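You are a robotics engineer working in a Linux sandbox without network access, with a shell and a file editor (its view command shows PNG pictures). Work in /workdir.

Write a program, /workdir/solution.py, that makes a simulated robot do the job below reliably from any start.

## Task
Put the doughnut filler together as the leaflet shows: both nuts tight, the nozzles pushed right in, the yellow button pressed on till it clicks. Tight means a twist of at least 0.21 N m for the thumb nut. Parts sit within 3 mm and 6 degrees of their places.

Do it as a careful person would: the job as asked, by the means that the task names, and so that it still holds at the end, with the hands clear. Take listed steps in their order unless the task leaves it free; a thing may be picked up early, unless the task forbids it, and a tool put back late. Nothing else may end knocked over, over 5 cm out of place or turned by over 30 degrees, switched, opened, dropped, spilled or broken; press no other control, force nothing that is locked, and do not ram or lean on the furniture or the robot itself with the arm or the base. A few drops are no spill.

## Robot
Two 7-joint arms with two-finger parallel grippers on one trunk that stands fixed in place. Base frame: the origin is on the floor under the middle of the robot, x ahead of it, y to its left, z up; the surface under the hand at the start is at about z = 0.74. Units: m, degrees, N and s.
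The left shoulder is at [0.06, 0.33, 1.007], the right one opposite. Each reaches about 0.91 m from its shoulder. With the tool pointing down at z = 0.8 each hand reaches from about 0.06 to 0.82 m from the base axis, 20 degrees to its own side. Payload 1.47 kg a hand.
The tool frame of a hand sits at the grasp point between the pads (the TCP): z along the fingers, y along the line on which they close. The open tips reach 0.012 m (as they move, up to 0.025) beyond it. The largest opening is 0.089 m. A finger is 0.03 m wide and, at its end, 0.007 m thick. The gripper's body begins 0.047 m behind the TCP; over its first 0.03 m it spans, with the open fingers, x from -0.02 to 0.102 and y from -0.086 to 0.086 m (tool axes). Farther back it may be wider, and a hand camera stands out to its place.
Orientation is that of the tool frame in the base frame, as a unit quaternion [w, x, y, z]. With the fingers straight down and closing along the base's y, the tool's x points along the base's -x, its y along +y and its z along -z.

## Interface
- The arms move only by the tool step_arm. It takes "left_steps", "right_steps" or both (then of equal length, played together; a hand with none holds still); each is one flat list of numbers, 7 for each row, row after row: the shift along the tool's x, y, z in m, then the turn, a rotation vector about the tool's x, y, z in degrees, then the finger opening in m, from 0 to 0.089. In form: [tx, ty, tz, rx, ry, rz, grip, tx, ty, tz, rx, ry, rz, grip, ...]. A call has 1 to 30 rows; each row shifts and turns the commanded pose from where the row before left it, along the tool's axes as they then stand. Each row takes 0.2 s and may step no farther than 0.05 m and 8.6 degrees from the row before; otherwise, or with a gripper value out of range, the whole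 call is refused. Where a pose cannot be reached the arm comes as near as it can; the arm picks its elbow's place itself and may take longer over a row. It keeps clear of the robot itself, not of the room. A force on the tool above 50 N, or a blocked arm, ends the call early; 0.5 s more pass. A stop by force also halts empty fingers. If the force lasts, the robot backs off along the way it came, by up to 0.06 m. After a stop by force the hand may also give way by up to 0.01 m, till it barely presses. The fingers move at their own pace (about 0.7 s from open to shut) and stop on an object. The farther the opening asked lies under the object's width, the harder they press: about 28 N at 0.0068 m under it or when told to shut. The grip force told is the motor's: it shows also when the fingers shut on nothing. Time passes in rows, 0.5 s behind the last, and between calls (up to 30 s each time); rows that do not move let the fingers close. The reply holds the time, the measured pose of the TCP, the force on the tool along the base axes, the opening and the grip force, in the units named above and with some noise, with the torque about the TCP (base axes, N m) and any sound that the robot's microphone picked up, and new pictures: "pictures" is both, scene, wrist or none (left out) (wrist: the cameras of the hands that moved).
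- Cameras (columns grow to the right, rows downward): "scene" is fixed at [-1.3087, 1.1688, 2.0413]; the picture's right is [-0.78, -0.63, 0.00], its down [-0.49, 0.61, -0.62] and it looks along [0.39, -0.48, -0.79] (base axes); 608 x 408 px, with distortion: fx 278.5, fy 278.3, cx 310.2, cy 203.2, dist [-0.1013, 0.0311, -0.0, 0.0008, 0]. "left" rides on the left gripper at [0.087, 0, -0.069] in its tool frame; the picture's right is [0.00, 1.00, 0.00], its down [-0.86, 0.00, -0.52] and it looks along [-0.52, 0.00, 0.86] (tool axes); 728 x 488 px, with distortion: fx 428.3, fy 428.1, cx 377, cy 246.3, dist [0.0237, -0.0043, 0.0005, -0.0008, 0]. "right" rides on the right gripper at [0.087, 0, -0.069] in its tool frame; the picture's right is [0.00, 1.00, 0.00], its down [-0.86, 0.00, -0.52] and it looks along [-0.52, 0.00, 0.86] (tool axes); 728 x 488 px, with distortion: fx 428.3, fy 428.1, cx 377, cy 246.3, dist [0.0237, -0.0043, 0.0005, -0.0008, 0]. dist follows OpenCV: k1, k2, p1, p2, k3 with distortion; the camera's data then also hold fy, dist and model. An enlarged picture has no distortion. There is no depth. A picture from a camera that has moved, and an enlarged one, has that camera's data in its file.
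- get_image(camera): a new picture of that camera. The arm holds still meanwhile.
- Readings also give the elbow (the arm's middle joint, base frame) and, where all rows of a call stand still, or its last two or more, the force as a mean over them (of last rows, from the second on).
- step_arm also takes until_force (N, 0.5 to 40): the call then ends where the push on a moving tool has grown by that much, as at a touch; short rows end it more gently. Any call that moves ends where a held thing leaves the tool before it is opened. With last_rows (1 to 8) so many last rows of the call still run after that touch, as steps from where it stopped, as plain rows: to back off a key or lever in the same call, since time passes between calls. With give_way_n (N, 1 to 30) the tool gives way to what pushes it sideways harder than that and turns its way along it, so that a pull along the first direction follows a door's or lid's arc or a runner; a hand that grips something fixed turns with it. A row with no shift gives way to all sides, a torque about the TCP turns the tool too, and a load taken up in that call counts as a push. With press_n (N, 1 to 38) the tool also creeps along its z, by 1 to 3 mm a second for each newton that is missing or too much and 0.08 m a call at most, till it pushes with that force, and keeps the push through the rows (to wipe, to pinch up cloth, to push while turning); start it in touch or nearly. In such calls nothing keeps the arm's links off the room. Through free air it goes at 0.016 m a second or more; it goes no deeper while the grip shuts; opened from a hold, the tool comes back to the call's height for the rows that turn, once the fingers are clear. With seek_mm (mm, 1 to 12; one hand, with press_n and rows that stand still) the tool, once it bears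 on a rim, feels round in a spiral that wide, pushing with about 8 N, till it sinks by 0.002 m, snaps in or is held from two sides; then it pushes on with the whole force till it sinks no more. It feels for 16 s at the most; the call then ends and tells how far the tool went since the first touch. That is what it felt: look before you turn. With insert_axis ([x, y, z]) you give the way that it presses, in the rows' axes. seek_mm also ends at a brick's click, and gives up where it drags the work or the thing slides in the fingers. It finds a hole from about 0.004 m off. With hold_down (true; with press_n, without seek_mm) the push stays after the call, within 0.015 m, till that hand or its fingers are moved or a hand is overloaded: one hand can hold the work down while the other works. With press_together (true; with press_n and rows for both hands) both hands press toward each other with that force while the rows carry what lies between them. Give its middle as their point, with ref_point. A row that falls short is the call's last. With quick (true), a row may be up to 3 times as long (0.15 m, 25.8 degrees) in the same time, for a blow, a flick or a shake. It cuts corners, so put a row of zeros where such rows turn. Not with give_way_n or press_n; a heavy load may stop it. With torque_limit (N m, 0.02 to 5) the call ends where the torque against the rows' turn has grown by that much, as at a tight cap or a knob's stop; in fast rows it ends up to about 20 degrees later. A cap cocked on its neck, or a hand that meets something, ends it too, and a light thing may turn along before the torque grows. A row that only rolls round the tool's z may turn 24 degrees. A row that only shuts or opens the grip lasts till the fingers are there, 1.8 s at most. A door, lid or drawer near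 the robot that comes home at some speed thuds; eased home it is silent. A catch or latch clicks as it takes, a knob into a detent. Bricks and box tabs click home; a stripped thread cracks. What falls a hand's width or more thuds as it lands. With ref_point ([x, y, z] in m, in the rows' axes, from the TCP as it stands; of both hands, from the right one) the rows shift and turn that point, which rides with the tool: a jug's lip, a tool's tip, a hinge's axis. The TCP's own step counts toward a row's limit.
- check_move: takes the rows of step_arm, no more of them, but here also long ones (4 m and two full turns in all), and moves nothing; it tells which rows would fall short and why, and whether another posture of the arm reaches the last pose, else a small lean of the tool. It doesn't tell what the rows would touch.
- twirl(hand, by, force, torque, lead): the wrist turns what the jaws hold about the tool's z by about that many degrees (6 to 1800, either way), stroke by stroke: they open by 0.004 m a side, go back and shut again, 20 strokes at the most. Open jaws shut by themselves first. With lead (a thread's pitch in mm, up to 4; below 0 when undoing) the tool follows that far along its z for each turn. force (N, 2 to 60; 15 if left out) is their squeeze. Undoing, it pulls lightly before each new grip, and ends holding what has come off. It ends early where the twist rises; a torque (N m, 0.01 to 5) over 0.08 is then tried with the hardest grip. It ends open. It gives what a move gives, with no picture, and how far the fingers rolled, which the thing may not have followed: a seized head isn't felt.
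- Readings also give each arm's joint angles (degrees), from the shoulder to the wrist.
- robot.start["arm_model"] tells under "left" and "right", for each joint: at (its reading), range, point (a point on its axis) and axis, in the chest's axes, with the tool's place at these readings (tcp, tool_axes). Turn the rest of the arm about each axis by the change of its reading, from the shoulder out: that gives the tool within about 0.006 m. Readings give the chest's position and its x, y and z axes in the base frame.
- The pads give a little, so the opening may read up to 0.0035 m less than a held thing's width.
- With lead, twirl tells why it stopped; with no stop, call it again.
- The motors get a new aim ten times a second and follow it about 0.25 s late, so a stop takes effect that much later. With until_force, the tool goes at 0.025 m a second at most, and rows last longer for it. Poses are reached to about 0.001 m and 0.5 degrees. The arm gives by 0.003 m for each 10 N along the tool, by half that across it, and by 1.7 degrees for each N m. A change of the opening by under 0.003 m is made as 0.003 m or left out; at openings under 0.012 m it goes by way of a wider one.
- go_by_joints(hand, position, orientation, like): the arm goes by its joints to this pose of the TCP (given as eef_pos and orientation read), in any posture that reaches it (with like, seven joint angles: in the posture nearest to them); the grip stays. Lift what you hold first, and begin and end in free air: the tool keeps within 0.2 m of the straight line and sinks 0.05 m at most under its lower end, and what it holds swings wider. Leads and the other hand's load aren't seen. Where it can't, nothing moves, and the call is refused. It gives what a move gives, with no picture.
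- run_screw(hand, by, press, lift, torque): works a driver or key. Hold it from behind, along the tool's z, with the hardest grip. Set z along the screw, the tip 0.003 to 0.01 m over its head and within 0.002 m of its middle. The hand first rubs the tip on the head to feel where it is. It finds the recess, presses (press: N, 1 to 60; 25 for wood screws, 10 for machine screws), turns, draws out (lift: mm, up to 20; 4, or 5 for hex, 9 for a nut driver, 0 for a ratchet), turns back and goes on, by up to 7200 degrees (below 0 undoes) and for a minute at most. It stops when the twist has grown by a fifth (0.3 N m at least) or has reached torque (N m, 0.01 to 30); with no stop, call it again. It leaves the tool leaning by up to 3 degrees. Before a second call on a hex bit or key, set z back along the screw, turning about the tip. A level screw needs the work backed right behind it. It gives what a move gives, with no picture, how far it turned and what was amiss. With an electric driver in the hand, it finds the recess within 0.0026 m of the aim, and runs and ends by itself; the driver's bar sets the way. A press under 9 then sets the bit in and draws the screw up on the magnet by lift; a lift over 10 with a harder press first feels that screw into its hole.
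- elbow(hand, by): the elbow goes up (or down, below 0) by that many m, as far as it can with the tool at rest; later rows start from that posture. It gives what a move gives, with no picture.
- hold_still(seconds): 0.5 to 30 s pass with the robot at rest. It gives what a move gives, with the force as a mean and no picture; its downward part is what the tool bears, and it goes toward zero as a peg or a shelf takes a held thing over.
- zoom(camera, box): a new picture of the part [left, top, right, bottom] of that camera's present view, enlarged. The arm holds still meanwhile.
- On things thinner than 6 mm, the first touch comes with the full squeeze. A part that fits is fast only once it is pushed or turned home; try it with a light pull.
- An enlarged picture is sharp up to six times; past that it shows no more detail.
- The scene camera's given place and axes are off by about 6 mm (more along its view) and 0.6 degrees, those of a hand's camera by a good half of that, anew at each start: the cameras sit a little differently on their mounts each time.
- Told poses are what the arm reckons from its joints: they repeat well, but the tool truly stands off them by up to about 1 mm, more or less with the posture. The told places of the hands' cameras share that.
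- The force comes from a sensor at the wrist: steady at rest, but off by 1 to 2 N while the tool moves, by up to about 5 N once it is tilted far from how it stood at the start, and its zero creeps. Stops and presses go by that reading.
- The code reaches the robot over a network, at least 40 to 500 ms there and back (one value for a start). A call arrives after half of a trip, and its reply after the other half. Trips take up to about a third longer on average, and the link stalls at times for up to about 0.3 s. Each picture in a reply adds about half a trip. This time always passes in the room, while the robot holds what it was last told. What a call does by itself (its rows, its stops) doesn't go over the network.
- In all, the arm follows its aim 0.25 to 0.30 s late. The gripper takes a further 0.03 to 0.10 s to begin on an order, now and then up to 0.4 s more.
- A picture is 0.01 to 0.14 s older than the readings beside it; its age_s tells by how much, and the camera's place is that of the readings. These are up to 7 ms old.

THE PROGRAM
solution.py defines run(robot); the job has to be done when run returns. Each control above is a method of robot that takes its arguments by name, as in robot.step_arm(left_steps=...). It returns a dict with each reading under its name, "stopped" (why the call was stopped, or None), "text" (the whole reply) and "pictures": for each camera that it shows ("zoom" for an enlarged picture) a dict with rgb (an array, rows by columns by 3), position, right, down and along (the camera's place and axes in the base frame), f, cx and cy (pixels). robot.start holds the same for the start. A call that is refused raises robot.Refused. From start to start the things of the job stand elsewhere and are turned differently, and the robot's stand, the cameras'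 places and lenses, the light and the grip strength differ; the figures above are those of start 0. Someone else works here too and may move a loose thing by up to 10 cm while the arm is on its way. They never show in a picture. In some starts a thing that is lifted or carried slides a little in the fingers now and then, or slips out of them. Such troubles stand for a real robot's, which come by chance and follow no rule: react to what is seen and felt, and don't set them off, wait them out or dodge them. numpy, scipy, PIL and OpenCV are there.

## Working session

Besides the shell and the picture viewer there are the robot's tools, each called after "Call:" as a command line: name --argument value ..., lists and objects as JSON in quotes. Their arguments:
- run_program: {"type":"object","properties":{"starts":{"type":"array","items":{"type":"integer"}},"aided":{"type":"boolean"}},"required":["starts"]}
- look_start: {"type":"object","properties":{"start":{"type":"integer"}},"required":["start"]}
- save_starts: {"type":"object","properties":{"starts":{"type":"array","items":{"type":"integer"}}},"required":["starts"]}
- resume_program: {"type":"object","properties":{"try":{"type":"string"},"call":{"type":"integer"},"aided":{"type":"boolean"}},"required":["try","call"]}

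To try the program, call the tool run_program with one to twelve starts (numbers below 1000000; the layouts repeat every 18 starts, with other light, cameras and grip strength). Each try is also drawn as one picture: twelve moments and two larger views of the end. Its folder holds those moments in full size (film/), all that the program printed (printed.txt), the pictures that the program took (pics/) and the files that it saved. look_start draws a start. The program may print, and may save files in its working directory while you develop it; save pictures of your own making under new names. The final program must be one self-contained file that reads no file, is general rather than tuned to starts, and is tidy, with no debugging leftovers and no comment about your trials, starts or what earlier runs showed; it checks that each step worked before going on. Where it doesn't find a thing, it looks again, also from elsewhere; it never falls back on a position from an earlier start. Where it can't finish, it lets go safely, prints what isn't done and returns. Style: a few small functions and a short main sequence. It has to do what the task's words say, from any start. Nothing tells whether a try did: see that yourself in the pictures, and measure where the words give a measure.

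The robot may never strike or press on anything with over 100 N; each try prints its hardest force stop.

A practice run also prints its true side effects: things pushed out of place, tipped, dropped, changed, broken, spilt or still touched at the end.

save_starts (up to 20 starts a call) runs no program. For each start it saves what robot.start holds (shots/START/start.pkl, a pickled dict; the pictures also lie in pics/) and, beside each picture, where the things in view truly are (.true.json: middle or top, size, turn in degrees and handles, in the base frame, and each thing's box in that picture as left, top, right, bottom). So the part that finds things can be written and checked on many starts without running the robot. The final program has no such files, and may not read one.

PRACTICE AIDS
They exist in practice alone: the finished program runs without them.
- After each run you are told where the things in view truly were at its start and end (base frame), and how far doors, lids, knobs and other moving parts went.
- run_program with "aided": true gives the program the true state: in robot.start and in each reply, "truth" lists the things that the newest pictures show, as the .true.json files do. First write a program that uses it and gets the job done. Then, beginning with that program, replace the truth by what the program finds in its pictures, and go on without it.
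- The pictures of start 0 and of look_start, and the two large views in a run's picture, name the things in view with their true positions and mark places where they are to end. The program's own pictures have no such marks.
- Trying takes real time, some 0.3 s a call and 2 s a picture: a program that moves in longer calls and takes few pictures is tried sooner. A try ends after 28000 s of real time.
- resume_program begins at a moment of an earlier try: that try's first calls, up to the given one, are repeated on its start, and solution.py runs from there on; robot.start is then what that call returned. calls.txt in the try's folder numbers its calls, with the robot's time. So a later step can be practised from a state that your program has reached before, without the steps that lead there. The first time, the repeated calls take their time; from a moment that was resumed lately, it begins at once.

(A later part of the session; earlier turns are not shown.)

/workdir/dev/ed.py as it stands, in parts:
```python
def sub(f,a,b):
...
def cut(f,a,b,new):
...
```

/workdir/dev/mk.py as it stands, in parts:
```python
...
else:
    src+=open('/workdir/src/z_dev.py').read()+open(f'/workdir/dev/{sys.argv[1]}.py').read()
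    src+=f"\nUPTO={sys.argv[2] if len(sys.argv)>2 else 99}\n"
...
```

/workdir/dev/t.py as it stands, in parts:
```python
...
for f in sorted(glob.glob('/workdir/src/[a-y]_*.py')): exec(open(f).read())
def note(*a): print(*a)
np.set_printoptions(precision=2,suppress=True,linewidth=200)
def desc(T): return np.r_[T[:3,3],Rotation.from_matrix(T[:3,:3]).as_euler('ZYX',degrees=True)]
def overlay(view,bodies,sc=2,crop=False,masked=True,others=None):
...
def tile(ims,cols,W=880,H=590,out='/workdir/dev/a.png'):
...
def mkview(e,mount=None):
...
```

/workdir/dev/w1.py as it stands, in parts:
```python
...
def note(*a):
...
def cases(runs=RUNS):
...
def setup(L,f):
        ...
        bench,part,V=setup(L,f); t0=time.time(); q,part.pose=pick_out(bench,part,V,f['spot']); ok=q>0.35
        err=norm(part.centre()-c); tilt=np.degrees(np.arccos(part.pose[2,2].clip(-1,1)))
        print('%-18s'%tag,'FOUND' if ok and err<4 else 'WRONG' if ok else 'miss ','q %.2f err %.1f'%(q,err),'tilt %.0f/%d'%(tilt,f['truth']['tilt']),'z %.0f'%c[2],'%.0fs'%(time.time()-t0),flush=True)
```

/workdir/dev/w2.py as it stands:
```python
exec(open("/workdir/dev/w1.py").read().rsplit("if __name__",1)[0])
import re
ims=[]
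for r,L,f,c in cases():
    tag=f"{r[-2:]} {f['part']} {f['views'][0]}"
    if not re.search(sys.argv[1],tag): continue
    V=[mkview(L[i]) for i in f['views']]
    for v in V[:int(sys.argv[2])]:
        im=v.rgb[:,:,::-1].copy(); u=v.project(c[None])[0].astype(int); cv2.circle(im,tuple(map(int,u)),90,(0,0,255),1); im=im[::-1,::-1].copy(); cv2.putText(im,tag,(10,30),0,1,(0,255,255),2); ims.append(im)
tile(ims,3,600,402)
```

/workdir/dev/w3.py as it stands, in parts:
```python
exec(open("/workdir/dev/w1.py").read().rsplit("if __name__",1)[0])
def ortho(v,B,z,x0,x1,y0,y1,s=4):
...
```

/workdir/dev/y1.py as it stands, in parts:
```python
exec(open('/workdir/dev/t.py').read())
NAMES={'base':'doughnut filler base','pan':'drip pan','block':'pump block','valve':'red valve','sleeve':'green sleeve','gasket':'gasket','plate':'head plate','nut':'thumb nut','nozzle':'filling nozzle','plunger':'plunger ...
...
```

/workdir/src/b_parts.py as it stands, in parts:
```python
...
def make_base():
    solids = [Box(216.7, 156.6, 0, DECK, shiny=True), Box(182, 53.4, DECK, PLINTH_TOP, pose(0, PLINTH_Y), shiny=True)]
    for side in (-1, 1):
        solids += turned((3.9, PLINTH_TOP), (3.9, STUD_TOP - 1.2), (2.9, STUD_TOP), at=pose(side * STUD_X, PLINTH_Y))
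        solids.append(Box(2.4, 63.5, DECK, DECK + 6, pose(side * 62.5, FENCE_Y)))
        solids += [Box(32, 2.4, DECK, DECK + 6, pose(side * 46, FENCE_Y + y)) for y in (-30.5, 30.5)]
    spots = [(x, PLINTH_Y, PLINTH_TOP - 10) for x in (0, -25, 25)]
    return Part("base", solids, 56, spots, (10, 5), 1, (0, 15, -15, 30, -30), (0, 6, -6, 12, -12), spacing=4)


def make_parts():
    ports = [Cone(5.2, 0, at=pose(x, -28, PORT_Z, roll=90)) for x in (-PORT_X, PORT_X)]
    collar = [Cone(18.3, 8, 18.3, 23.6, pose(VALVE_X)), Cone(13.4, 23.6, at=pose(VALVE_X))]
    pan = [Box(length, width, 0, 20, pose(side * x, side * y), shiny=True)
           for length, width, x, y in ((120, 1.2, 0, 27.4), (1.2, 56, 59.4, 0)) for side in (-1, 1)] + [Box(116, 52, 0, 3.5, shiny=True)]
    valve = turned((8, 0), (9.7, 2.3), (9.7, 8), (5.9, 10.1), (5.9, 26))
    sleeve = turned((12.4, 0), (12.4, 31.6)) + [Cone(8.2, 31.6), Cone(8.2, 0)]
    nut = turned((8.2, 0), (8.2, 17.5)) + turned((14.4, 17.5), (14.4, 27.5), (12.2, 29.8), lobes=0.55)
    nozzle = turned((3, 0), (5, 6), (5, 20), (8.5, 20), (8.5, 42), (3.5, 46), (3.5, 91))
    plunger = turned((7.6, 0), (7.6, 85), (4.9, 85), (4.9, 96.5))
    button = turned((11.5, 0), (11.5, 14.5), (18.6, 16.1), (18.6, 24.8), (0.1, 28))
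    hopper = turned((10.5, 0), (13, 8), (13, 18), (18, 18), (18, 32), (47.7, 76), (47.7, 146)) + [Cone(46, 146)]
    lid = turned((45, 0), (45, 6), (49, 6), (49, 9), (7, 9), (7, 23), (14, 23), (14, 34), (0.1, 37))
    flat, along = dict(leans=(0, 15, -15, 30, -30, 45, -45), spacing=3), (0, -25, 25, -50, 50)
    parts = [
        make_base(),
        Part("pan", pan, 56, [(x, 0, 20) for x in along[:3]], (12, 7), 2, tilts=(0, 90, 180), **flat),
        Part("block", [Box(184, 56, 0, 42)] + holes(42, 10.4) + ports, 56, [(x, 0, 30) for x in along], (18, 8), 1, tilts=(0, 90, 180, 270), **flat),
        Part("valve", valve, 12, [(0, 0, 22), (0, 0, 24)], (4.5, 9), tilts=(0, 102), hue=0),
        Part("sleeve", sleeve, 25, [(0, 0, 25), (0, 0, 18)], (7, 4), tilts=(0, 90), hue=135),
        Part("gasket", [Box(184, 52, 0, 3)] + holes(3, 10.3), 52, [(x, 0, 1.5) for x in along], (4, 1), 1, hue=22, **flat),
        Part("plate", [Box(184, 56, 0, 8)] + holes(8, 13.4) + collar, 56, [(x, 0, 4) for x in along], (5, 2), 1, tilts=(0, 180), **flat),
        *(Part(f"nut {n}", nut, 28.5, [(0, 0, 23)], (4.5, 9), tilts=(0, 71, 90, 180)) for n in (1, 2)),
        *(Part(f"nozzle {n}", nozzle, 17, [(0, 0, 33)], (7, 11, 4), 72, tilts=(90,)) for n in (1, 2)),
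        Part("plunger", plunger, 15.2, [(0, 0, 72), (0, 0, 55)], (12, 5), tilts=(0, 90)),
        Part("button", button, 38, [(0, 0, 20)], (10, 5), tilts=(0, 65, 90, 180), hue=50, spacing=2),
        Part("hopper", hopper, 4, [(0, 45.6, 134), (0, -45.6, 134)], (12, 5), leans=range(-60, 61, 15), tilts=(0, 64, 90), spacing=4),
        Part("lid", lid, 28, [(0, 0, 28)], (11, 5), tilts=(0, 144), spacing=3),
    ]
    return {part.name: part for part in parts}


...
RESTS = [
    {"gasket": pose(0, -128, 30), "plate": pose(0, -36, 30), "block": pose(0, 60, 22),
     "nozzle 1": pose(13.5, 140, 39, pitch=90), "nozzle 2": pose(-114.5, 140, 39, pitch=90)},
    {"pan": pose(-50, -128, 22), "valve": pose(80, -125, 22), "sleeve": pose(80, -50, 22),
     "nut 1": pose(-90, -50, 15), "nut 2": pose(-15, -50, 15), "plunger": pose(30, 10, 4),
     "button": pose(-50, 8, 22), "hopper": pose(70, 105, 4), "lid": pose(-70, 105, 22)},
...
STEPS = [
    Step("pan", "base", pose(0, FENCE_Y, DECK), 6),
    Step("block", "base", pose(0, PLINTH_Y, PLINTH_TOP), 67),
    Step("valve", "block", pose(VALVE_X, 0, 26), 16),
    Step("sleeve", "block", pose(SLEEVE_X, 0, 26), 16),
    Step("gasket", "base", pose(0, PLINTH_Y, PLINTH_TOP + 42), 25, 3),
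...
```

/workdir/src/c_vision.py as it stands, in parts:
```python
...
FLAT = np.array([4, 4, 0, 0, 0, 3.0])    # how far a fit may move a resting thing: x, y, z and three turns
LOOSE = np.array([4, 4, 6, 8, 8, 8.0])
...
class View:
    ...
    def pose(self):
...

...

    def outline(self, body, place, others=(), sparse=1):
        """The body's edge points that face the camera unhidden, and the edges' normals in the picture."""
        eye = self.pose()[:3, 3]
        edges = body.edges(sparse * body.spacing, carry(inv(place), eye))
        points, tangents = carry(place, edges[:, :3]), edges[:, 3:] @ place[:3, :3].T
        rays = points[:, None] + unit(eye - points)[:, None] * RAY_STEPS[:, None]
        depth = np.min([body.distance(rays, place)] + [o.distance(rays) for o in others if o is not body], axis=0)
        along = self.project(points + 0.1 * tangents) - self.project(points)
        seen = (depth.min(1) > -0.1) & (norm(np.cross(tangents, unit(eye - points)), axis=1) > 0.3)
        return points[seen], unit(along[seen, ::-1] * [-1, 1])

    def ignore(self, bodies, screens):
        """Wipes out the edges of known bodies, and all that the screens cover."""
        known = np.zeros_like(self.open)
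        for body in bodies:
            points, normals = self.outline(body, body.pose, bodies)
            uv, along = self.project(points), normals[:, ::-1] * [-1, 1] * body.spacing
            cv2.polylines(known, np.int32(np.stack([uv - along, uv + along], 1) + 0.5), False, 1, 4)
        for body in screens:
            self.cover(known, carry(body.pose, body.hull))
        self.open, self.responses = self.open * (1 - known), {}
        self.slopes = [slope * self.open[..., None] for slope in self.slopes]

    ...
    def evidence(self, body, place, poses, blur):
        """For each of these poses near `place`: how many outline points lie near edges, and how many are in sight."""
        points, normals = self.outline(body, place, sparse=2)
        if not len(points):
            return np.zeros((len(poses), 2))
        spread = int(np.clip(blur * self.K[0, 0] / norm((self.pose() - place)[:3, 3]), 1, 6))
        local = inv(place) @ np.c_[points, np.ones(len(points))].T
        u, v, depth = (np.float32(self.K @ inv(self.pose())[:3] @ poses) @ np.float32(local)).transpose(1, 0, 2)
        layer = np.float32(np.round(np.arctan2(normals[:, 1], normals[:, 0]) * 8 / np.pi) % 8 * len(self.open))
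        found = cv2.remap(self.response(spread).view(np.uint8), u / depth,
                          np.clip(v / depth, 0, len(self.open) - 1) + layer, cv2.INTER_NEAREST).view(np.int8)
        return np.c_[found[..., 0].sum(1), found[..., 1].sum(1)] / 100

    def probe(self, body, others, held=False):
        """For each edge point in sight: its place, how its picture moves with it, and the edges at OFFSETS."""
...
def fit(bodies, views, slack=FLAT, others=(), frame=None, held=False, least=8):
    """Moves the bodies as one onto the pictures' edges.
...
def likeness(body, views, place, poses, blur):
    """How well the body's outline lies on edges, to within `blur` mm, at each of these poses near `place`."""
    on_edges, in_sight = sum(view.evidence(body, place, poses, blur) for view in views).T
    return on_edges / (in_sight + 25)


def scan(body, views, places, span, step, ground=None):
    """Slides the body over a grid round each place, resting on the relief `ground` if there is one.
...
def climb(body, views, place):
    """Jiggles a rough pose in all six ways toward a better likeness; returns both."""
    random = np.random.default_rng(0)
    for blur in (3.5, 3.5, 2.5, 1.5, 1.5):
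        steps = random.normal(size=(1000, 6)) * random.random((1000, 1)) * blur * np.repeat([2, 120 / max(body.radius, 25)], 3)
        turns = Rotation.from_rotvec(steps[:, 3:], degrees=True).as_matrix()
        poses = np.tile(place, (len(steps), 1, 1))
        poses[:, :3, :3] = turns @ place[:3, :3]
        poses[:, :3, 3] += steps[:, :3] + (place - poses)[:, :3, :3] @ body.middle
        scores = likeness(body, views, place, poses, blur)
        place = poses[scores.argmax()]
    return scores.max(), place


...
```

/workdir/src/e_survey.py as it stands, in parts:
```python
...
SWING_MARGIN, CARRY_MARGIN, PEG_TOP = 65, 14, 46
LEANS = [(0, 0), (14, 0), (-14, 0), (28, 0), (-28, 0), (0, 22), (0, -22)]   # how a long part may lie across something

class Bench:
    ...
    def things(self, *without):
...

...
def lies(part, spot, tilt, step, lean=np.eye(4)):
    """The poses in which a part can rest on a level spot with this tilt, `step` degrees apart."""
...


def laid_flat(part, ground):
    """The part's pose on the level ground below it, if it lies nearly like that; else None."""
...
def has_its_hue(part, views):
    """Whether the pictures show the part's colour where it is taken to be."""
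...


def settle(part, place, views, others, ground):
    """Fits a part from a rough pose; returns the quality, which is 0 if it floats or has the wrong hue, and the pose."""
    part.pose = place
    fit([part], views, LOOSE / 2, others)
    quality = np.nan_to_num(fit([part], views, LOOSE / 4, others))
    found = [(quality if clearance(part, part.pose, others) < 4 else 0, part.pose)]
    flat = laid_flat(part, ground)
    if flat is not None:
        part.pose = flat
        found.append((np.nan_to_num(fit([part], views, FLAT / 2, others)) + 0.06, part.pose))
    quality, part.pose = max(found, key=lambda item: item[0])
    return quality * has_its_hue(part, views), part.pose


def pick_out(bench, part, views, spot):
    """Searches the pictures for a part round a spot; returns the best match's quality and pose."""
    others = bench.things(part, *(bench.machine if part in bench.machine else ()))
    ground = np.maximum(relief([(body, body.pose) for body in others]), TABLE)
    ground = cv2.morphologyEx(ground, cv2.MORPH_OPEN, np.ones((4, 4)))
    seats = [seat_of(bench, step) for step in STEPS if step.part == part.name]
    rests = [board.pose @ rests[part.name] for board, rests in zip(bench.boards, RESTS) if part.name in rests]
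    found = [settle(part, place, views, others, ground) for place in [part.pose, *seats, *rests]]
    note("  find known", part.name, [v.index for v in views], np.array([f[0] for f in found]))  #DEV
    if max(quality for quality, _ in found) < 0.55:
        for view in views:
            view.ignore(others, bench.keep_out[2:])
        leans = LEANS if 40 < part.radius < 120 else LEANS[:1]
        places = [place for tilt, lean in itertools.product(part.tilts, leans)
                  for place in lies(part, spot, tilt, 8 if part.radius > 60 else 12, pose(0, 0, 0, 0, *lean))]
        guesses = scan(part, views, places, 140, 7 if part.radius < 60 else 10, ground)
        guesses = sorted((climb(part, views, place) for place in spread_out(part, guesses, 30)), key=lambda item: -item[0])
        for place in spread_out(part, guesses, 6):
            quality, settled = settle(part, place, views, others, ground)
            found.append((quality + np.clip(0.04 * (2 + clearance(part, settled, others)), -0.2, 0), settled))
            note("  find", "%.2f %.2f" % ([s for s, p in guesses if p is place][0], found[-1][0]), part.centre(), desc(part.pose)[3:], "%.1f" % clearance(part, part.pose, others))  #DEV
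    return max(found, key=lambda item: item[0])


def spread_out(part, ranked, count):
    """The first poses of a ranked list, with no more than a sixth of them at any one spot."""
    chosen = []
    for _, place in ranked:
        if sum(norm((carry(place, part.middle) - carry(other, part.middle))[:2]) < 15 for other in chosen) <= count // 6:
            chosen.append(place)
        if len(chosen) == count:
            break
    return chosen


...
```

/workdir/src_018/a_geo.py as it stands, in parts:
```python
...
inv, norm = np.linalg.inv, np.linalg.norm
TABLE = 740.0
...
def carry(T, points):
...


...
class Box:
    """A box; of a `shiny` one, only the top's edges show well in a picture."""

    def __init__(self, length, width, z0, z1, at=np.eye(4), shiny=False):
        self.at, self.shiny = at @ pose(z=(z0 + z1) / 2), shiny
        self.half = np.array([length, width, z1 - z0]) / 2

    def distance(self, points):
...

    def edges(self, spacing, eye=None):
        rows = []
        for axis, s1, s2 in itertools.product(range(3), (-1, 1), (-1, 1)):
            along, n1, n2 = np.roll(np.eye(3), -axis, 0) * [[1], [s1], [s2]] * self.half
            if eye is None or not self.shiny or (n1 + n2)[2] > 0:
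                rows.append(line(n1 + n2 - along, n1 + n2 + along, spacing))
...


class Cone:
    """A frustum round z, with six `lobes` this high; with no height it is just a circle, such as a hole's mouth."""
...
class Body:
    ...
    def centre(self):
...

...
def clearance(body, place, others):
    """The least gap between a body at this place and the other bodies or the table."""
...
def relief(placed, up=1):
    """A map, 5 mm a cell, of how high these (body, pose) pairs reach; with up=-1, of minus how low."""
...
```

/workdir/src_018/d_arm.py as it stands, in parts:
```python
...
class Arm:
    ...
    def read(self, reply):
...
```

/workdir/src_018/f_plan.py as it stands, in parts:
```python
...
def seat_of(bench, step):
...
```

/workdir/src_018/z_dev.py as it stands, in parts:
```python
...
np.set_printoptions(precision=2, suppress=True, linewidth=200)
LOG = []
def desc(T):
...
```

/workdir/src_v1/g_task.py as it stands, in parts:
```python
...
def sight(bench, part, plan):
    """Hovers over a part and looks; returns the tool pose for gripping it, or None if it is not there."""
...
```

```bash
cd /workdir && cat > dev/w4.py <<'E'
import sys,re
t=open('/tmp/o1').read()+open('/tmp/o2').read(); buf=[]
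for l in t.splitlines():
    buf.append(l)
    if not l.startswith(' '):
        if 'FOUND' not in l: print('\n'.join(buf[:5]+buf[-1:]))
        buf=[]
E
python3 dev/w4.py; python3 dev/w2.py '22 plunger 82|23 nozzle 1 83|23 nut 2 75|26 pan 24|27 gasket 45|27 sleeve 32' 2
```

```text
  find known plunger [82, 83, 84] [0.   0.   0.04]
  find 0.62 0.56 [638.36 251.8  810.25] [-0. -0.  0.] 0.0
  find 0.62 0.56 [638.36 251.79 810.25] [-0. -0.  0.] 0.0
  find 0.54 0.31 [618.98 363.85 770.73] [105.64  10.19  94.12] -6.1
  find 0.54 0.65 [616.25 365.64 769.19] [104.87  22.88  90.12] -6.3
22 plunger 82      WRONG q 0.65 err 124.5 tilt 90/0 z 810 11s
  find known nut 2 [75, 76, 77] [0.   0.07 0.06]
  find 0.68 0.41 [624.62 -86.91 742.35] [-29.06   7.55  -2.66] -13.5
  find 0.65 0.41 [624.75 -86.95 742.13] [-89.03   1.27  -7.03] -13.7
  find 0.31 0.33 [633.85 -29.18 784.45] [164.68   4.19  73.08] 2.4
  find 0.31 0.28 [537.67  68.7  782.83] [75.59 -0.   90.  ] -4.1
23 nut 2 75        WRONG q 0.41 err 12.9 tilt 7/180 z 755 7s
  find known plunger [108, 109, 110] [0.   0.12 0.08]
  find 0.64 0.23 [389.94  -6.96 773.24] [-87.24  15.35  83.39] -8.3
  find 0.64 0.23 [390.11  -6.94 773.5 ] [-81.95 -33.26  83.45] -7.3
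  find 0.62 0.52 [373.32  -8.2  771.57] [94.46 -9.95 91.33] -6.9
  find 0.60 0.51 [ 391.28 -248.8   747.6 ] [92.56 -0.   90.  ] -0.6
24 plunger 108     WRONG q 0.52 err 242.8 tilt 91/90 z 747 9s
  find known pan [24, 25, 26] [0.   0.33 0.12]
  find 0.71 0.60 [ 570.9  -109.62  771.44] [107.43   3.33   4.32] -3.3
  find 0.71 0.62 [ 570.96 -109.54  771.97] [107.58  -1.55   3.1 ] -3.1
  find 0.58 0.52 [455.96  16.63 752.56] [ -89.56   -0.81 -179.21] 1.4
  find 0.53 0.38 [ 609.07 -104.94  759.78] [-72.72  -0.57  92.66] -10.7
26 pan 24          WRONG q 0.64 err 149.1 tilt 114/0 z 772 20s
  find known hopper [139, 140, 141] [0.07 0.   0.07]
  find 0.48 0.49 [ 787.55 -422.66  782.65] [18.71 -8.89 65.43] 0.4
  find 0.47 0.49 [ 787.53 -422.63  782.67] [ 28.81 -28.5   62.18] 0.4
  find 0.17 0.05 [ 932.19 -154.15  802.11] [168.67 -33.36   1.29] -4.5
  find 0.16 0.14 [ 776.39 -393.7   811.25] [-97.3   29.22  -8.26] 3.0
26 hopper 139      WRONG q 0.49 err 4.0 tilt 66/65 z 781 20s
  find known sleeve [32, 33, 34] [0. 0. 0.]
  find 0.70 0.00 [516.2  163.31 755.8 ] [-0. -0. -0.] -0.0
  find 0.49 0.00 [514.58 161.5  770.85] [-25.2  -4.3 172.8] 13.4
  find 0.37 -0.08 [375.03  38.45 752.62] [ 3.14 14.26 71.71] -4.0
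  find 0.33 -0.09 [374.57  38.1  751.63] [179.34 -20.66 105.54] -4.2
27 sleeve 32       miss  q 0.00 err 115.2 tilt 2/0 z 756 5s
  find known plunger [99, 100, 101] [0.   0.08 0.05]
  find 0.51 0.52 [602.37  87.21 750.91] [-81.91   9.85  87.99] -3.7
  find 0.50 0.27 [603.58  92.68 741.14] [-80.75 -27.55  88.43] -7.5
  find 0.35 0.09 [585.09 253.61 896.63] [-169.37   -7.94   -9.31] -7.7
  find 0.34 0.00 [623.82 238.66 900.7 ] [-54.7   -2.71  28.33] 4.1
27 plunger 99      WRONG q 0.52 err 6.2 tilt 88/90 z 747 10s
  find known nozzle 2 [99, 100, 101] [0.   0.23 0.14]
  find 0.42 0.31 [595.98 189.85 748.5 ] [-113.05    0.     90.  ] 0.0
  find 0.42 0.28 [593.17 183.8  749.3 ] [-112.26   -4.75   87.01] -0.3
  find 0.41 0.21 [471.07  79.31 783.56] [147.28   0.31  61.09] -7.2
  find 0.37 0.27 [493.05 123.6  780.44] [-21.17   0.    90.  ] -2.5
30 nozzle 2 99     miss  q 0.31 err 4.0 tilt 90/32 z 749 10s
  find known nozzle 1 [83, 84, 85] [0.   0.22 0.1 ]
  find 0.42 0.21 [565.27 132.5  772.96] [-12.77   7.3   81.88] -7.3
  find 0.41 0.24 [562.23 132.75 776.88] [-7.74 -0.   90.  ] -5.8
  find 0.40 0.19 [547.33  75.62 778.46] [160.64   1.99  60.76] -9.8
  find 0.39 0.26 [561.8  173.97 774.  ] [-90.2  -21.54  94.61] -2.6
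23 nozzle 1 83     miss  q 0.26 err 3.1 tilt 94/58 z 771 10s
  find known hopper [114, 115, 116] [0.09 0.09 0.  ]
  find 0.53 0.30 [797.79  66.4  778.03] [164.88  14.38  66.23] -4.7
  find 0.53 0.31 [797.81  66.41 778.04] [-172.84  -32.94   62.26] -4.7
  find 0.42 0.37 [807.08 136.04 811.91] [ -8.75  -2.37 115.72] -2.7
  find 0.41 0.36 [807.08 136.15 811.99] [ -9.84  -4.81 115.94] -2.7
25 hopper 114      WRONG q 0.37 err 78.1 tilt 116/65 z 781 20s
  find known gasket [45, 46, 47] [0.   0.   0.55]
27 gasket 45       WRONG q 0.55 err 15.5 tilt 0/0 z 771 1s
27 gasket 45       WRONG q 0.55 err 15.5 tilt 0/0 z 771 1s
```

View /workdir/dev/a.png

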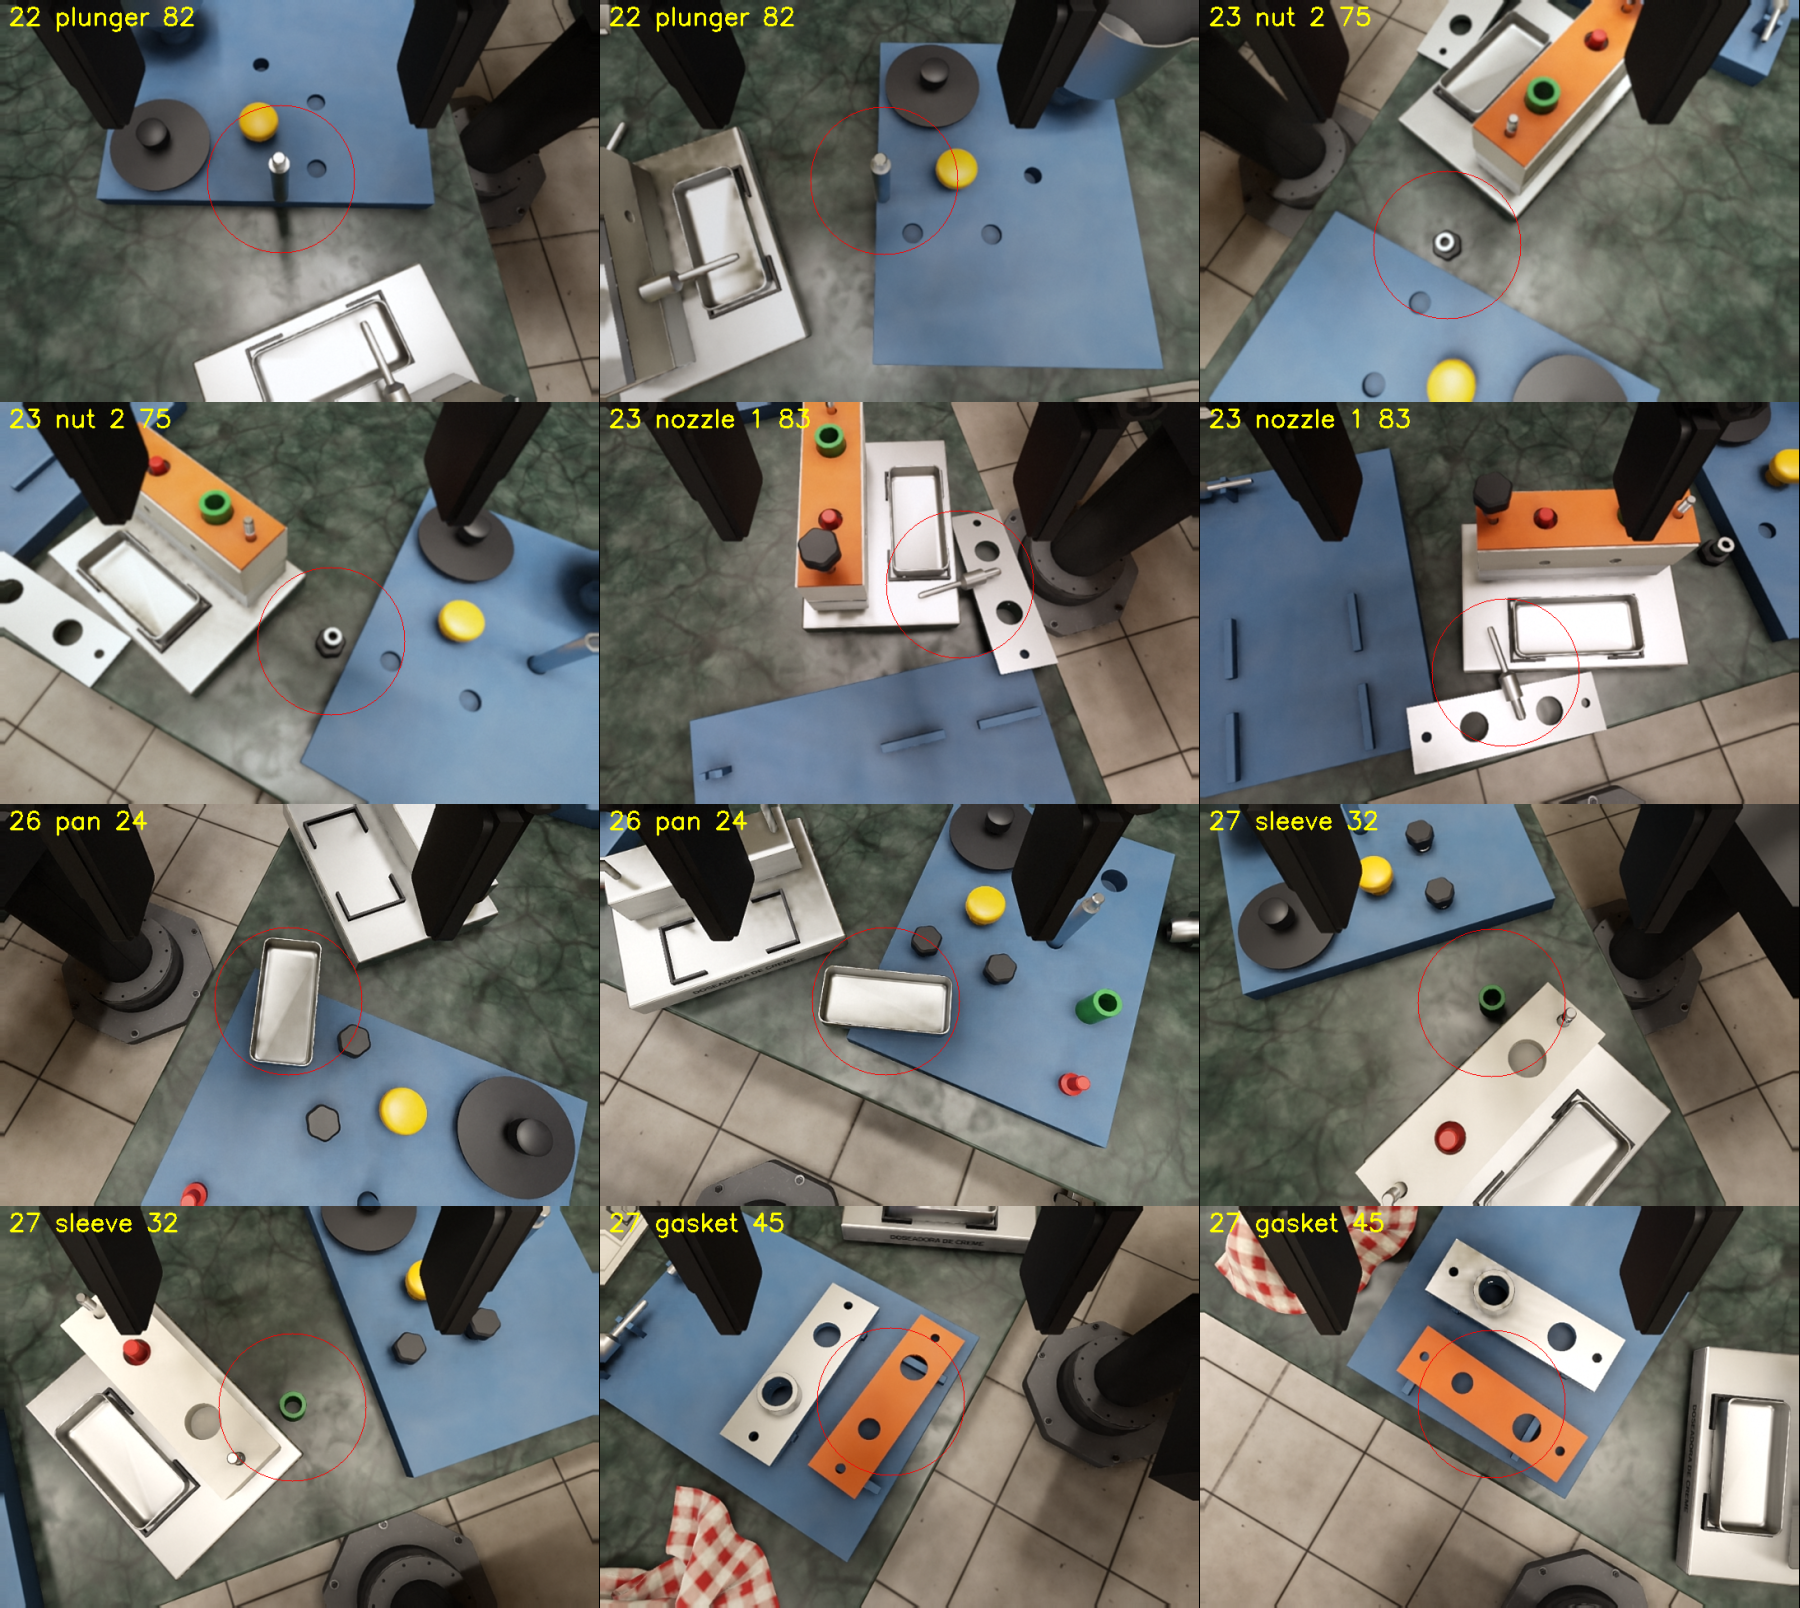

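```bash
cd /workdir && cat > /tmp/e3.py <<'E'
exec(open('/workdir/dev/ed.py').read())
sub('a_geo.py','''    """A box; of a `shiny` one, only the top's edges show well in a picture."""

    def __init__(self, length, width, z0, z1, at=np.eye(4), shiny=False):
        self.at, self.shiny = at @ pose(z=(z0 + z1) / 2), shiny
''','''    """A box; `faint` says how many of its levels of edges, from the bottom up, do not show well in a picture."""

    def __init__(self, length, width, z0, z1, at=np.eye(4), faint=0):
        self.at, self.faint = at @ pose(z=(z0 + z1) / 2), faint
''')
sub('a_geo.py','''        rows = []
        for axis, s1, s2''','''        rows = [np.zeros((0, 6))]
        for axis, s1, s2''')
sub('a_geo.py','if eye is None or not self.shiny or (n1 + n2)[2] > 0:','if eye is None or np.sign((n1 + n2)[2]) + 1 >= self.faint:')
s=open('/workdir/src/b_parts.py').read().replace('Box(116, 52, 0, 3.5, shiny=True)','Box(116, 52, 0, 3.5, faint=3)').replace('shiny=True','faint=2'); open('/workdir/src/b_parts.py','w').write(s)
sub('b_parts.py','lobes=0.55)','lobes=0.55) + [Cone(4, 0)]')
sub('b_parts.py','tilts=(0, 90), hue=135)','tilts=(0, 90))')
sub('c_vision.py','''    def outline(self, body, place, others=(), sparse=1):''','''    def outline(self, body, place, others=(), sparse=1, faint=False):''')
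sub('c_vision.py','''        edges = body.edges(sparse * body.spacing, carry(inv(place), eye))
''','''        edges = body.edges(sparse * body.spacing, carry(inv(place), eye))
        if faint:
            edges = np.vstack([edges, body.edges(body.spacing)])
''')
sub('c_vision.py','self.outline(body, body.pose, bodies)\n            uv','self.outline(body, body.pose, bodies, faint=True)\n            uv')
sub('c_vision.py','''how many outline points lie near edges, and how many are in sight."""''','''how many outline points lie near edges, and how many there are.

        Points out of sight count only in part.
        """''')
sub('c_vision.py','return np.c_[found[..., 0].sum(1), found[..., 1].sum(1)] / 100','return np.c_[found[..., 0].sum(1), 0.7 * found[..., 1].sum(1) + 30 * len(points)] / 100')
sub('c_vision.py','''    on_edges, in_sight = sum(view.evidence(body, place, poses, blur) for view in views).T
    return on_edges / (in_sight + 25)''','''    on_edges, count = sum(view.evidence(body, place, poses, blur) for view in views).T
    return on_edges / (count + 15)''')
sub('c_vision.py','''        scores = likeness(body, views, place, poses, blur)
        place''','''        sunk = TABLE - (poses[:, 2, :3] @ body.hull.T).min(1) - poses[:, 2, 3]
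        scores = likeness(body, views, place, poses, blur) - 0.03 * np.maximum(sunk - 1, 0)
        place''')
cut('e_survey.py','def settle(','def spread_out(','''def settle(part, place, views, others, ground):
    """Fits a part from a rough pose; returns how credible the outcome is, from 0 to about 1, and the pose."""
    def credit(slack):
        quality = np.nan_to_num(fit([part], views, slack, others))
        FEAT.append((quality, likeness(part, views, part.pose, part.pose[None], 1.5)[0], clearance(part, part.pose, others), slack[2] == 0, has_its_hue(part, views), part.pose))  #DEV
        return (quality + likeness(part, views, part.pose, part.pose[None], 1.5)[0]) / 2 * has_its_hue(part, views)

    part.pose = place
    fit([part], views, LOOSE / 2, others)
    found = [(credit(LOOSE / 4) * (clearance(part, part.pose, others) < 4), part.pose)]
    part.pose = laid_flat(part, ground)
    if part.pose is not None:
        found.append((credit(FLAT / 2) + 0.1, part.pose))
    return max(found, key=lambda item: item[0])


def pick_out(bench, part, views, spot):
    """Searches the pictures for a part round a spot; returns the best match's credibility and pose."""
    last, others = part.pose, bench.things(part, *(bench.machine if part in bench.machine else ()))
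    ground = np.maximum(relief([(body, body.pose) for body in others]), TABLE)
    ground = cv2.morphologyEx(ground, cv2.MORPH_OPEN, np.ones((4, 4)))
    seats = [seat_of(bench, step) for step in STEPS if step.part == part.name]
    rests = [board.pose @ rests[part.name] for board, rests in zip(bench.boards, RESTS) if part.name in rests]
    found = [settle(part, place, views, others, ground) for place in [last, *seats, *rests]]
    note("  find known", part.name, [v.index for v in views], np.array([f[0] for f in found]))  #DEV
    FEAT.append(None)  #DEV
    if max(credit for credit, _ in found) < SURE:
        for view in views:
            view.ignore(others, bench.keep_out[2:])
        leans = LEANS if 40 < part.radius < 120 else LEANS[:1]
        places = [place for tilt, lean in itertools.product(part.tilts, leans)
                  for place in lies(part, spot, tilt, 8 if part.radius > 60 else 12, pose(0, 0, 0, 0, *lean))]
        guesses = scan(part, views, places, 140, 7 if part.radius < 60 else 10, ground)
        guesses = sorted((climb(part, views, place) for place in spread_out(part, guesses, 30)), key=lambda item: -item[0])
        for place in spread_out(part, guesses, 6):
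            credit, settled = settle(part, place, views, others, ground)
            found.append((credit + np.clip(0.04 * (2 + clearance(part, settled, others)), -0.2, 0), settled))
            note("  find", "%.2f %.2f" % ([s for s, p in guesses if p is place][0], found[-1][0]), carry(settled, part.middle), desc(settled)[3:], "%.1f" % clearance(part, settled, others))  #DEV
    part.pose = last
    return max(found, key=lambda item: item[0])


''')
sub('e_survey.py','LEANS = [','SURE = 0.68\nLEANS = [')
sub('/workdir/dev/t.py','def note(*a): print(*a)','def note(*a): print(*a)\nFEAT=[]')
sub('/workdir/src/z_dev.py','LOG = []','LOG = []; FEAT = []')
sub('/workdir/dev/w1.py',"        err=norm(part.centre()-c);","        pickle.dump((part.name,c,f['truth']['tilt'],FEAT),open('/tmp/feat_%s.pkl'%tag.replace(' ','_'),'wb')); FEAT.clear()\n        err=norm(part.centre()-c);")
E
python3 /tmp/e3.py; nohup python3 dev/w1.py . 0/2 -v > /tmp/o1 2>&1 &
cd /workdir; nohup python3 dev/w1.py . 1/2 -v > /tmp/o2 2>&1 &
sleep 20; cat /tmp/o1
```

```text
(no output)
```

```bash
cd /workdir; ps aux | grep w1.py | head -3; cat /tmp/o1 /tmp/o2 | grep -v '^ ' | wc -l; tail -5 /tmp/o1
```

```text
agent     5022  0.0  0.0   4320  2704 ?        S    00:03   0:00 grep w1.py
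93
  find 0.66 0.39 [596.4  -12.51 817.43] [32.9  -0.42  0.23] -10.5
  find 0.66 0.38 [596.51 -12.43 817.45] [74.96 -0.57 -0.16] -10.6
  find 0.26 0.02 [595.7  -32.81 825.28] [-87.   -16.89  -1.58] -9.6
  find 0.25 0.07 [594.57 -38.3  827.64] [85.59 23.37 -0.14] -5.5
34 hopper 124      FOUND q 0.57 err 0.9 tilt 1/0 z 817 23s
```

```bash
cd /workdir; cat /tmp/o1 /tmp/o2 | grep -v '^ ' | sort | awk '{printf "%s%s", $0, (NR%2?"   |  ":"\n")}' | sed 's/  */ /g'; grep -n Trace -A8 /tmp/o1 /tmp/o2 | head -30
```

```text
20 block 21 FOUND q 1.01 err 1.4 tilt 0/0 z 783 29s | 20 gasket 42 FOUND q 0.84 err 1.2 tilt 0/0 z 771 12s
20 nozzle 1 79 FOUND q 0.59 err 1.0 tilt 92/12 z 812 11s | 20 nozzle 2 92 FOUND q 0.59 err 0.8 tilt 90/11 z 771 13s
20 nozzle 2 96 FOUND q 0.56 err 0.8 tilt 90/12 z 771 13s | 20 nut 2 64 FOUND q 0.73 err 1.0 tilt 1/0 z 777 8s
20 plate 51 FOUND q 0.81 err 0.8 tilt 1/0 z 782 19s | 21 block 21 FOUND q 0.79 err 1.6 tilt 0/0 z 809 29s
21 gasket 46 FOUND q 0.88 err 1.7 tilt 0/0 z 771 13s | 21 nozzle 2 86 FOUND q 0.52 err 1.5 tilt 94/12 z 812 11s
21 nozzle 2 94 FOUND q 0.50 err 1.0 tilt 93/12 z 812 12s | 21 nut 2 63 FOUND q 0.89 err 1.6 tilt 1/0 z 777 7s
21 sleeve 37 FOUND q 0.89 err 1.5 tilt 0/0 z 778 6s | 22 gasket 33 FOUND q 0.85 err 2.0 tilt 2/3 z 767 13s
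22 hopper 102 FOUND q 0.64 err 1.5 tilt 0/0 z 835 22s | 22 lid 115 FOUND q 0.70 err 2.2 tilt 0/0 z 780 17s
22 nozzle 1 61 FOUND q 0.41 err 2.4 tilt 90/169 z 779 10s | 22 nozzle 2 74 FOUND q 0.49 err 1.2 tilt 90/76 z 749 12s
22 plunger 82 FOUND q 0.66 err 1.8 tilt 0/0 z 810 11s | 23 base 15 FOUND q 0.83 err 0.8 tilt 0/0 z 804 2s
23 base 19 FOUND q 0.84 err 0.6 tilt 0/0 z 804 1s | 23 gasket 50 FOUND q 0.85 err 0.6 tilt 4/4 z 786 13s
23 nozzle 1 83 FOUND q 0.56 err 1.6 tilt 84/58 z 771 10s | 23 nozzle 1 88 FOUND q 0.49 err 0.7 tilt 90/15 z 771 11s
23 nozzle 2 107 FOUND q 0.50 err 1.6 tilt 92/34 z 812 10s | 23 nut 2 75 FOUND q 0.68 err 0.6 tilt 180/180 z 755 8s
23 plate 62 FOUND q 0.82 err 1.3 tilt 171/172 z 750 21s | 23 plunger 128 FOUND q 0.53 err 3.4 tilt 90/90 z 748 10s
23 sleeve 40 FOUND q 0.78 err 0.7 tilt 90/90 z 775 6s | 24 block 31 FOUND q 0.76 err 0.7 tilt 0/0 z 809 29s
24 nozzle 2 90 FOUND q 0.46 err 1.0 tilt 93/12 z 812 13s | 24 nut 1 56 FOUND q 0.78 err 0.9 tilt 0/0 z 755 9s
24 pan 16 FOUND q 0.63 err 0.7 tilt 15/15 z 766 18s | 24 pan 21 WRONG q 0.69 err 18.5 tilt 164/14 z 765 17s
24 plunger 108 WRONG q 0.49 err 10.3 tilt 92/90 z 747 9s | 25 base 15 FOUND q 0.85 err 1.1 tilt 0/0 z 804 18s
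25 base 19 FOUND q 0.85 err 1.2 tilt 0/0 z 804 1s | 25 button 93 FOUND q 0.83 err 1.3 tilt 0/0 z 776 8s
25 button 99 FOUND q 0.69 err 1.2 tilt 2/0 z 925 2s | 25 hopper 104 FOUND q 0.72 err 0.9 tilt 1/0 z 817 1s
25 hopper 114 FOUND q 0.47 err 2.0 tilt 64/65 z 781 23s | 25 nozzle 1 70 FOUND q 0.43 err 0.8 tilt 90/41 z 771 11s
25 nut 1 58 FOUND q 0.85 err 1.3 tilt 180/180 z 755 9s | 25 pan 24 WRONG q 0.66 err 196.4 tilt 180/21 z 798 18s
26 base 15 FOUND q 0.84 err 0.7 tilt 0/0 z 804 1s | 26 button 132 FOUND q 0.65 err 0.7 tilt 2/0 z 925 8s
26 gasket 55 FOUND q 0.88 err 0.7 tilt 14/167 z 761 13s | 26 hopper 139 WRONG q 0.51 err 5.3 tilt 64/65 z 781 23s
26 hopper 144 FOUND q 0.70 err 0.7 tilt 0/0 z 835 25s | 26 nozzle 1 95 FOUND q 0.52 err 0.9 tilt 92/34 z 812 10s
26 nozzle 2 113 FOUND q 0.53 err 1.4 tilt 90/129 z 771 13s | 26 nut 2 76 FOUND q 0.75 err 0.5 tilt 0/0 z 777 8s
26 pan 19 FOUND q 0.80 err 0.3 tilt 0/0 z 772 20s | 26 pan 24 FOUND q 0.79 err 0.8 tilt 0/0 z 772 23s
26 plate 63 FOUND q 0.68 err 1.3 tilt 164/164 z 762 20s | 26 sleeve 45 FOUND q 0.89 err 0.4 tilt 0/0 z 756 6s
27 gasket 45 FOUND q 0.89 err 1.4 tilt 0/0 z 771 15s | 27 gasket 55 FOUND q 0.78 err 1.4 tilt 4/4 z 850 1s
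27 nut 2 72 FOUND q 0.87 err 1.3 tilt 180/180 z 755 8s | 27 plunger 99 WRONG q 0.43 err 6.2 tilt 88/90 z 747 11s
27 sleeve 32 FOUND q 0.87 err 1.1 tilt 0/0 z 756 5s | 28 block 24 FOUND q 0.76 err 1.5 tilt 27/27 z 861 29s
30 base 138 FOUND q 0.48 err 0.9 tilt 0/0 z 804 16s | 30 block 30 FOUND q 0.77 err 0.8 tilt 29/29 z 863 32s
30 button 114 FOUND q 0.57 err 1.4 tilt 65/65 z 779 8s | 30 button 120 FOUND q 0.71 err 0.4 tilt 1/0 z 925 2s
30 lid 141 FOUND q 0.51 err 2.7 tilt 0/0 z 1007 19s | 30 nozzle 2 99 miss q 0.32 err 2.7 tilt 91/32 z 749 12s
30 nut 2 86 FOUND q 0.57 err 0.9 tilt 90/88 z 754 9s | 30 pan 15 FOUND q 0.80 err 0.9 tilt 0/0 z 772 19s
30 pan 20 FOUND q 0.65 err 1.0 tilt 16/17 z 765 20s | 30 sleeve 57 FOUND q 0.90 err 0.7 tilt 0/180 z 756 6s
30 sleeve 62 FOUND q 0.81 err 0.7 tilt 90/90 z 774 1s | 30 valve 39 FOUND q 0.67 err 0.8 tilt 102/102 z 771 6s
30 valve 47 FOUND q 0.87 err 0.7 tilt 0/0 z 775 1s | 32 button 125 FOUND q 0.68 err 0.7 tilt 2/0 z 925 7s
32 gasket 43 FOUND q 0.79 err 0.9 tilt 18/18 z 776 14s | 32 hopper 132 FOUND q 0.46 err 3.3 tilt 64/65 z 781 22s
32 hopper 143 FOUND q 0.47 err 0.9 tilt 64/65 z 781 19s | 32 nozzle 2 110 FOUND q 0.47 err 1.8 tilt 93/124 z 812 11s
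32 nozzle 2 99 FOUND q 0.49 err 0.6 tilt 90/125 z 749 9s | 32 nut 2 80 FOUND q 0.74 err 1.1 tilt 180/180 z 755 8s
32 sleeve 34 FOUND q 0.90 err 0.7 tilt 0/0 z 778 6s | 32 valve 25 FOUND q 0.74 err 2.1 tilt 0/0 z 785 6s
34 button 118 FOUND q 0.55 err 1.1 tilt 90/85 z 791 7s | 34 gasket 39 FOUND q 0.82 err 1.2 tilt 35/36 z 760 10s
34 hopper 124 FOUND q 0.57 err 0.9 tilt 1/0 z 817 23s | 34 nozzle 1 74 FOUND q 0.53 err 0.6 tilt 92/14 z 813 12s
34 nozzle 2 90 FOUND q 0.55 err 0.9 tilt 92/34 z 812 9s | 34 nut 2 59 FOUND q 0.76 err 1.2 tilt 1/0 z 783 6s
34 plate 47 FOUND q 0.75 err 1.1 tilt 177/176 z 755 19s | 34 plunger 108 FOUND q 0.74 err 1.0 tilt 0/0 z 810 12s
34 valve 26 FOUND q 0.66 err 0.6 tilt 102/102 z 748 7s | 
```

```bash
cd /workdir; python3 dev/w4.py | grep -A5 "known plunger\|known hopper" | head -30; cat > dev/w5.py <<'E'
exec(open("/workdir/dev/w1.py").read().rsplit("if __name__",1)[0])
import re
ims=[]
for r,L,f,c in cases():
    tag=f"{r[-2:]} {f['part']} {f['views'][0]}"
    if not re.search(sys.argv[1],tag): continue
    bench,part,V=setup(L,f); q,part.pose=pick_out(bench,part,V,f['spot']); print(tag,q,(c-part.centre())@part.pose[:3,:3],c-part.centre())
    for i in f['views']:
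        v=mkview(L[i])
        if len(v.probe(part,bench.things())[0])>10: ims.append(overlay(v,[part],4,True,others=bench.things()))
tile(ims,3,620,560)
E
python3 dev/w5.py '26 hopper 139|32 hopper 143|25 hopper 114'
```

```text
  find known plunger [108, 109, 110] [0.   0.1  0.07]
  find 0.60 0.47 [ 391.94 -248.34  757.16] [92.71  5.14 91.2 ] -0.0
  find 0.59 0.49 [ 389.2  -248.5   756.95] [93.22 18.14 91.98] -0.2
  find 0.43 0.29 [379.46  -7.51 770.51] [-86.1  -12.42  90.89] -7.0
  find 0.43 0.21 [383.27  -7.34 771.64] [94.23 -7.63 95.38] -7.8
24 plunger 108     WRONG q 0.49 err 10.3 tilt 92/90 z 747 9s
  find known hopper [139, 140, 141] [0.06 0.   0.06]
  find 0.45 0.51 [ 788.15 -424.1   781.54] [14.38  0.   64.  ] 0.0
  find 0.44 0.51 [ 788.15 -424.1   781.54] [14.37  0.   64.  ] 0.0
  find 0.19 0.00 [ 921.92 -164.95  812.  ] [-13.01  30.74  -6.91] 4.3
  find 0.18 0.20 [ 929.8  -159.4   807.18] [175.2  -31.4    2.66] -0.5
26 hopper 139      WRONG q 0.51 err 5.3 tilt 64/65 z 781 23s
  find known plunger [99, 100, 101] [0.   0.05 0.05]
  find 0.48 0.42 [602.71  87.26 750.92] [-80.16 -32.34  87.35] -3.7
  find 0.47 0.43 [602.7   87.26 750.97] [-82.6   23.95  87.59] -3.5
  find 0.29 0.27 [625.   106.72 788.35] [ -8.99 -26.85  -7.97] 2.3
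  find 0.28 0.26 [627.08 107.16 788.77] [-124.14    1.85   25.67] 2.1
27 plunger 99      WRONG q 0.43 err 6.2 tilt 88/90 z 747 11s
25 hopper 114 0.469516798165851 [-1.15  0.21 -1.66] [ 0.91 -1.73 -0.54]
26 hopper 139 0.514008506462454 [ 0.15  1.8  -4.93] [-1.15  5.1  -0.54]
32 hopper 143 0.4654983038253996 [ 0.57 -0.26 -0.69] [ 0.64  0.42 -0.54]
```

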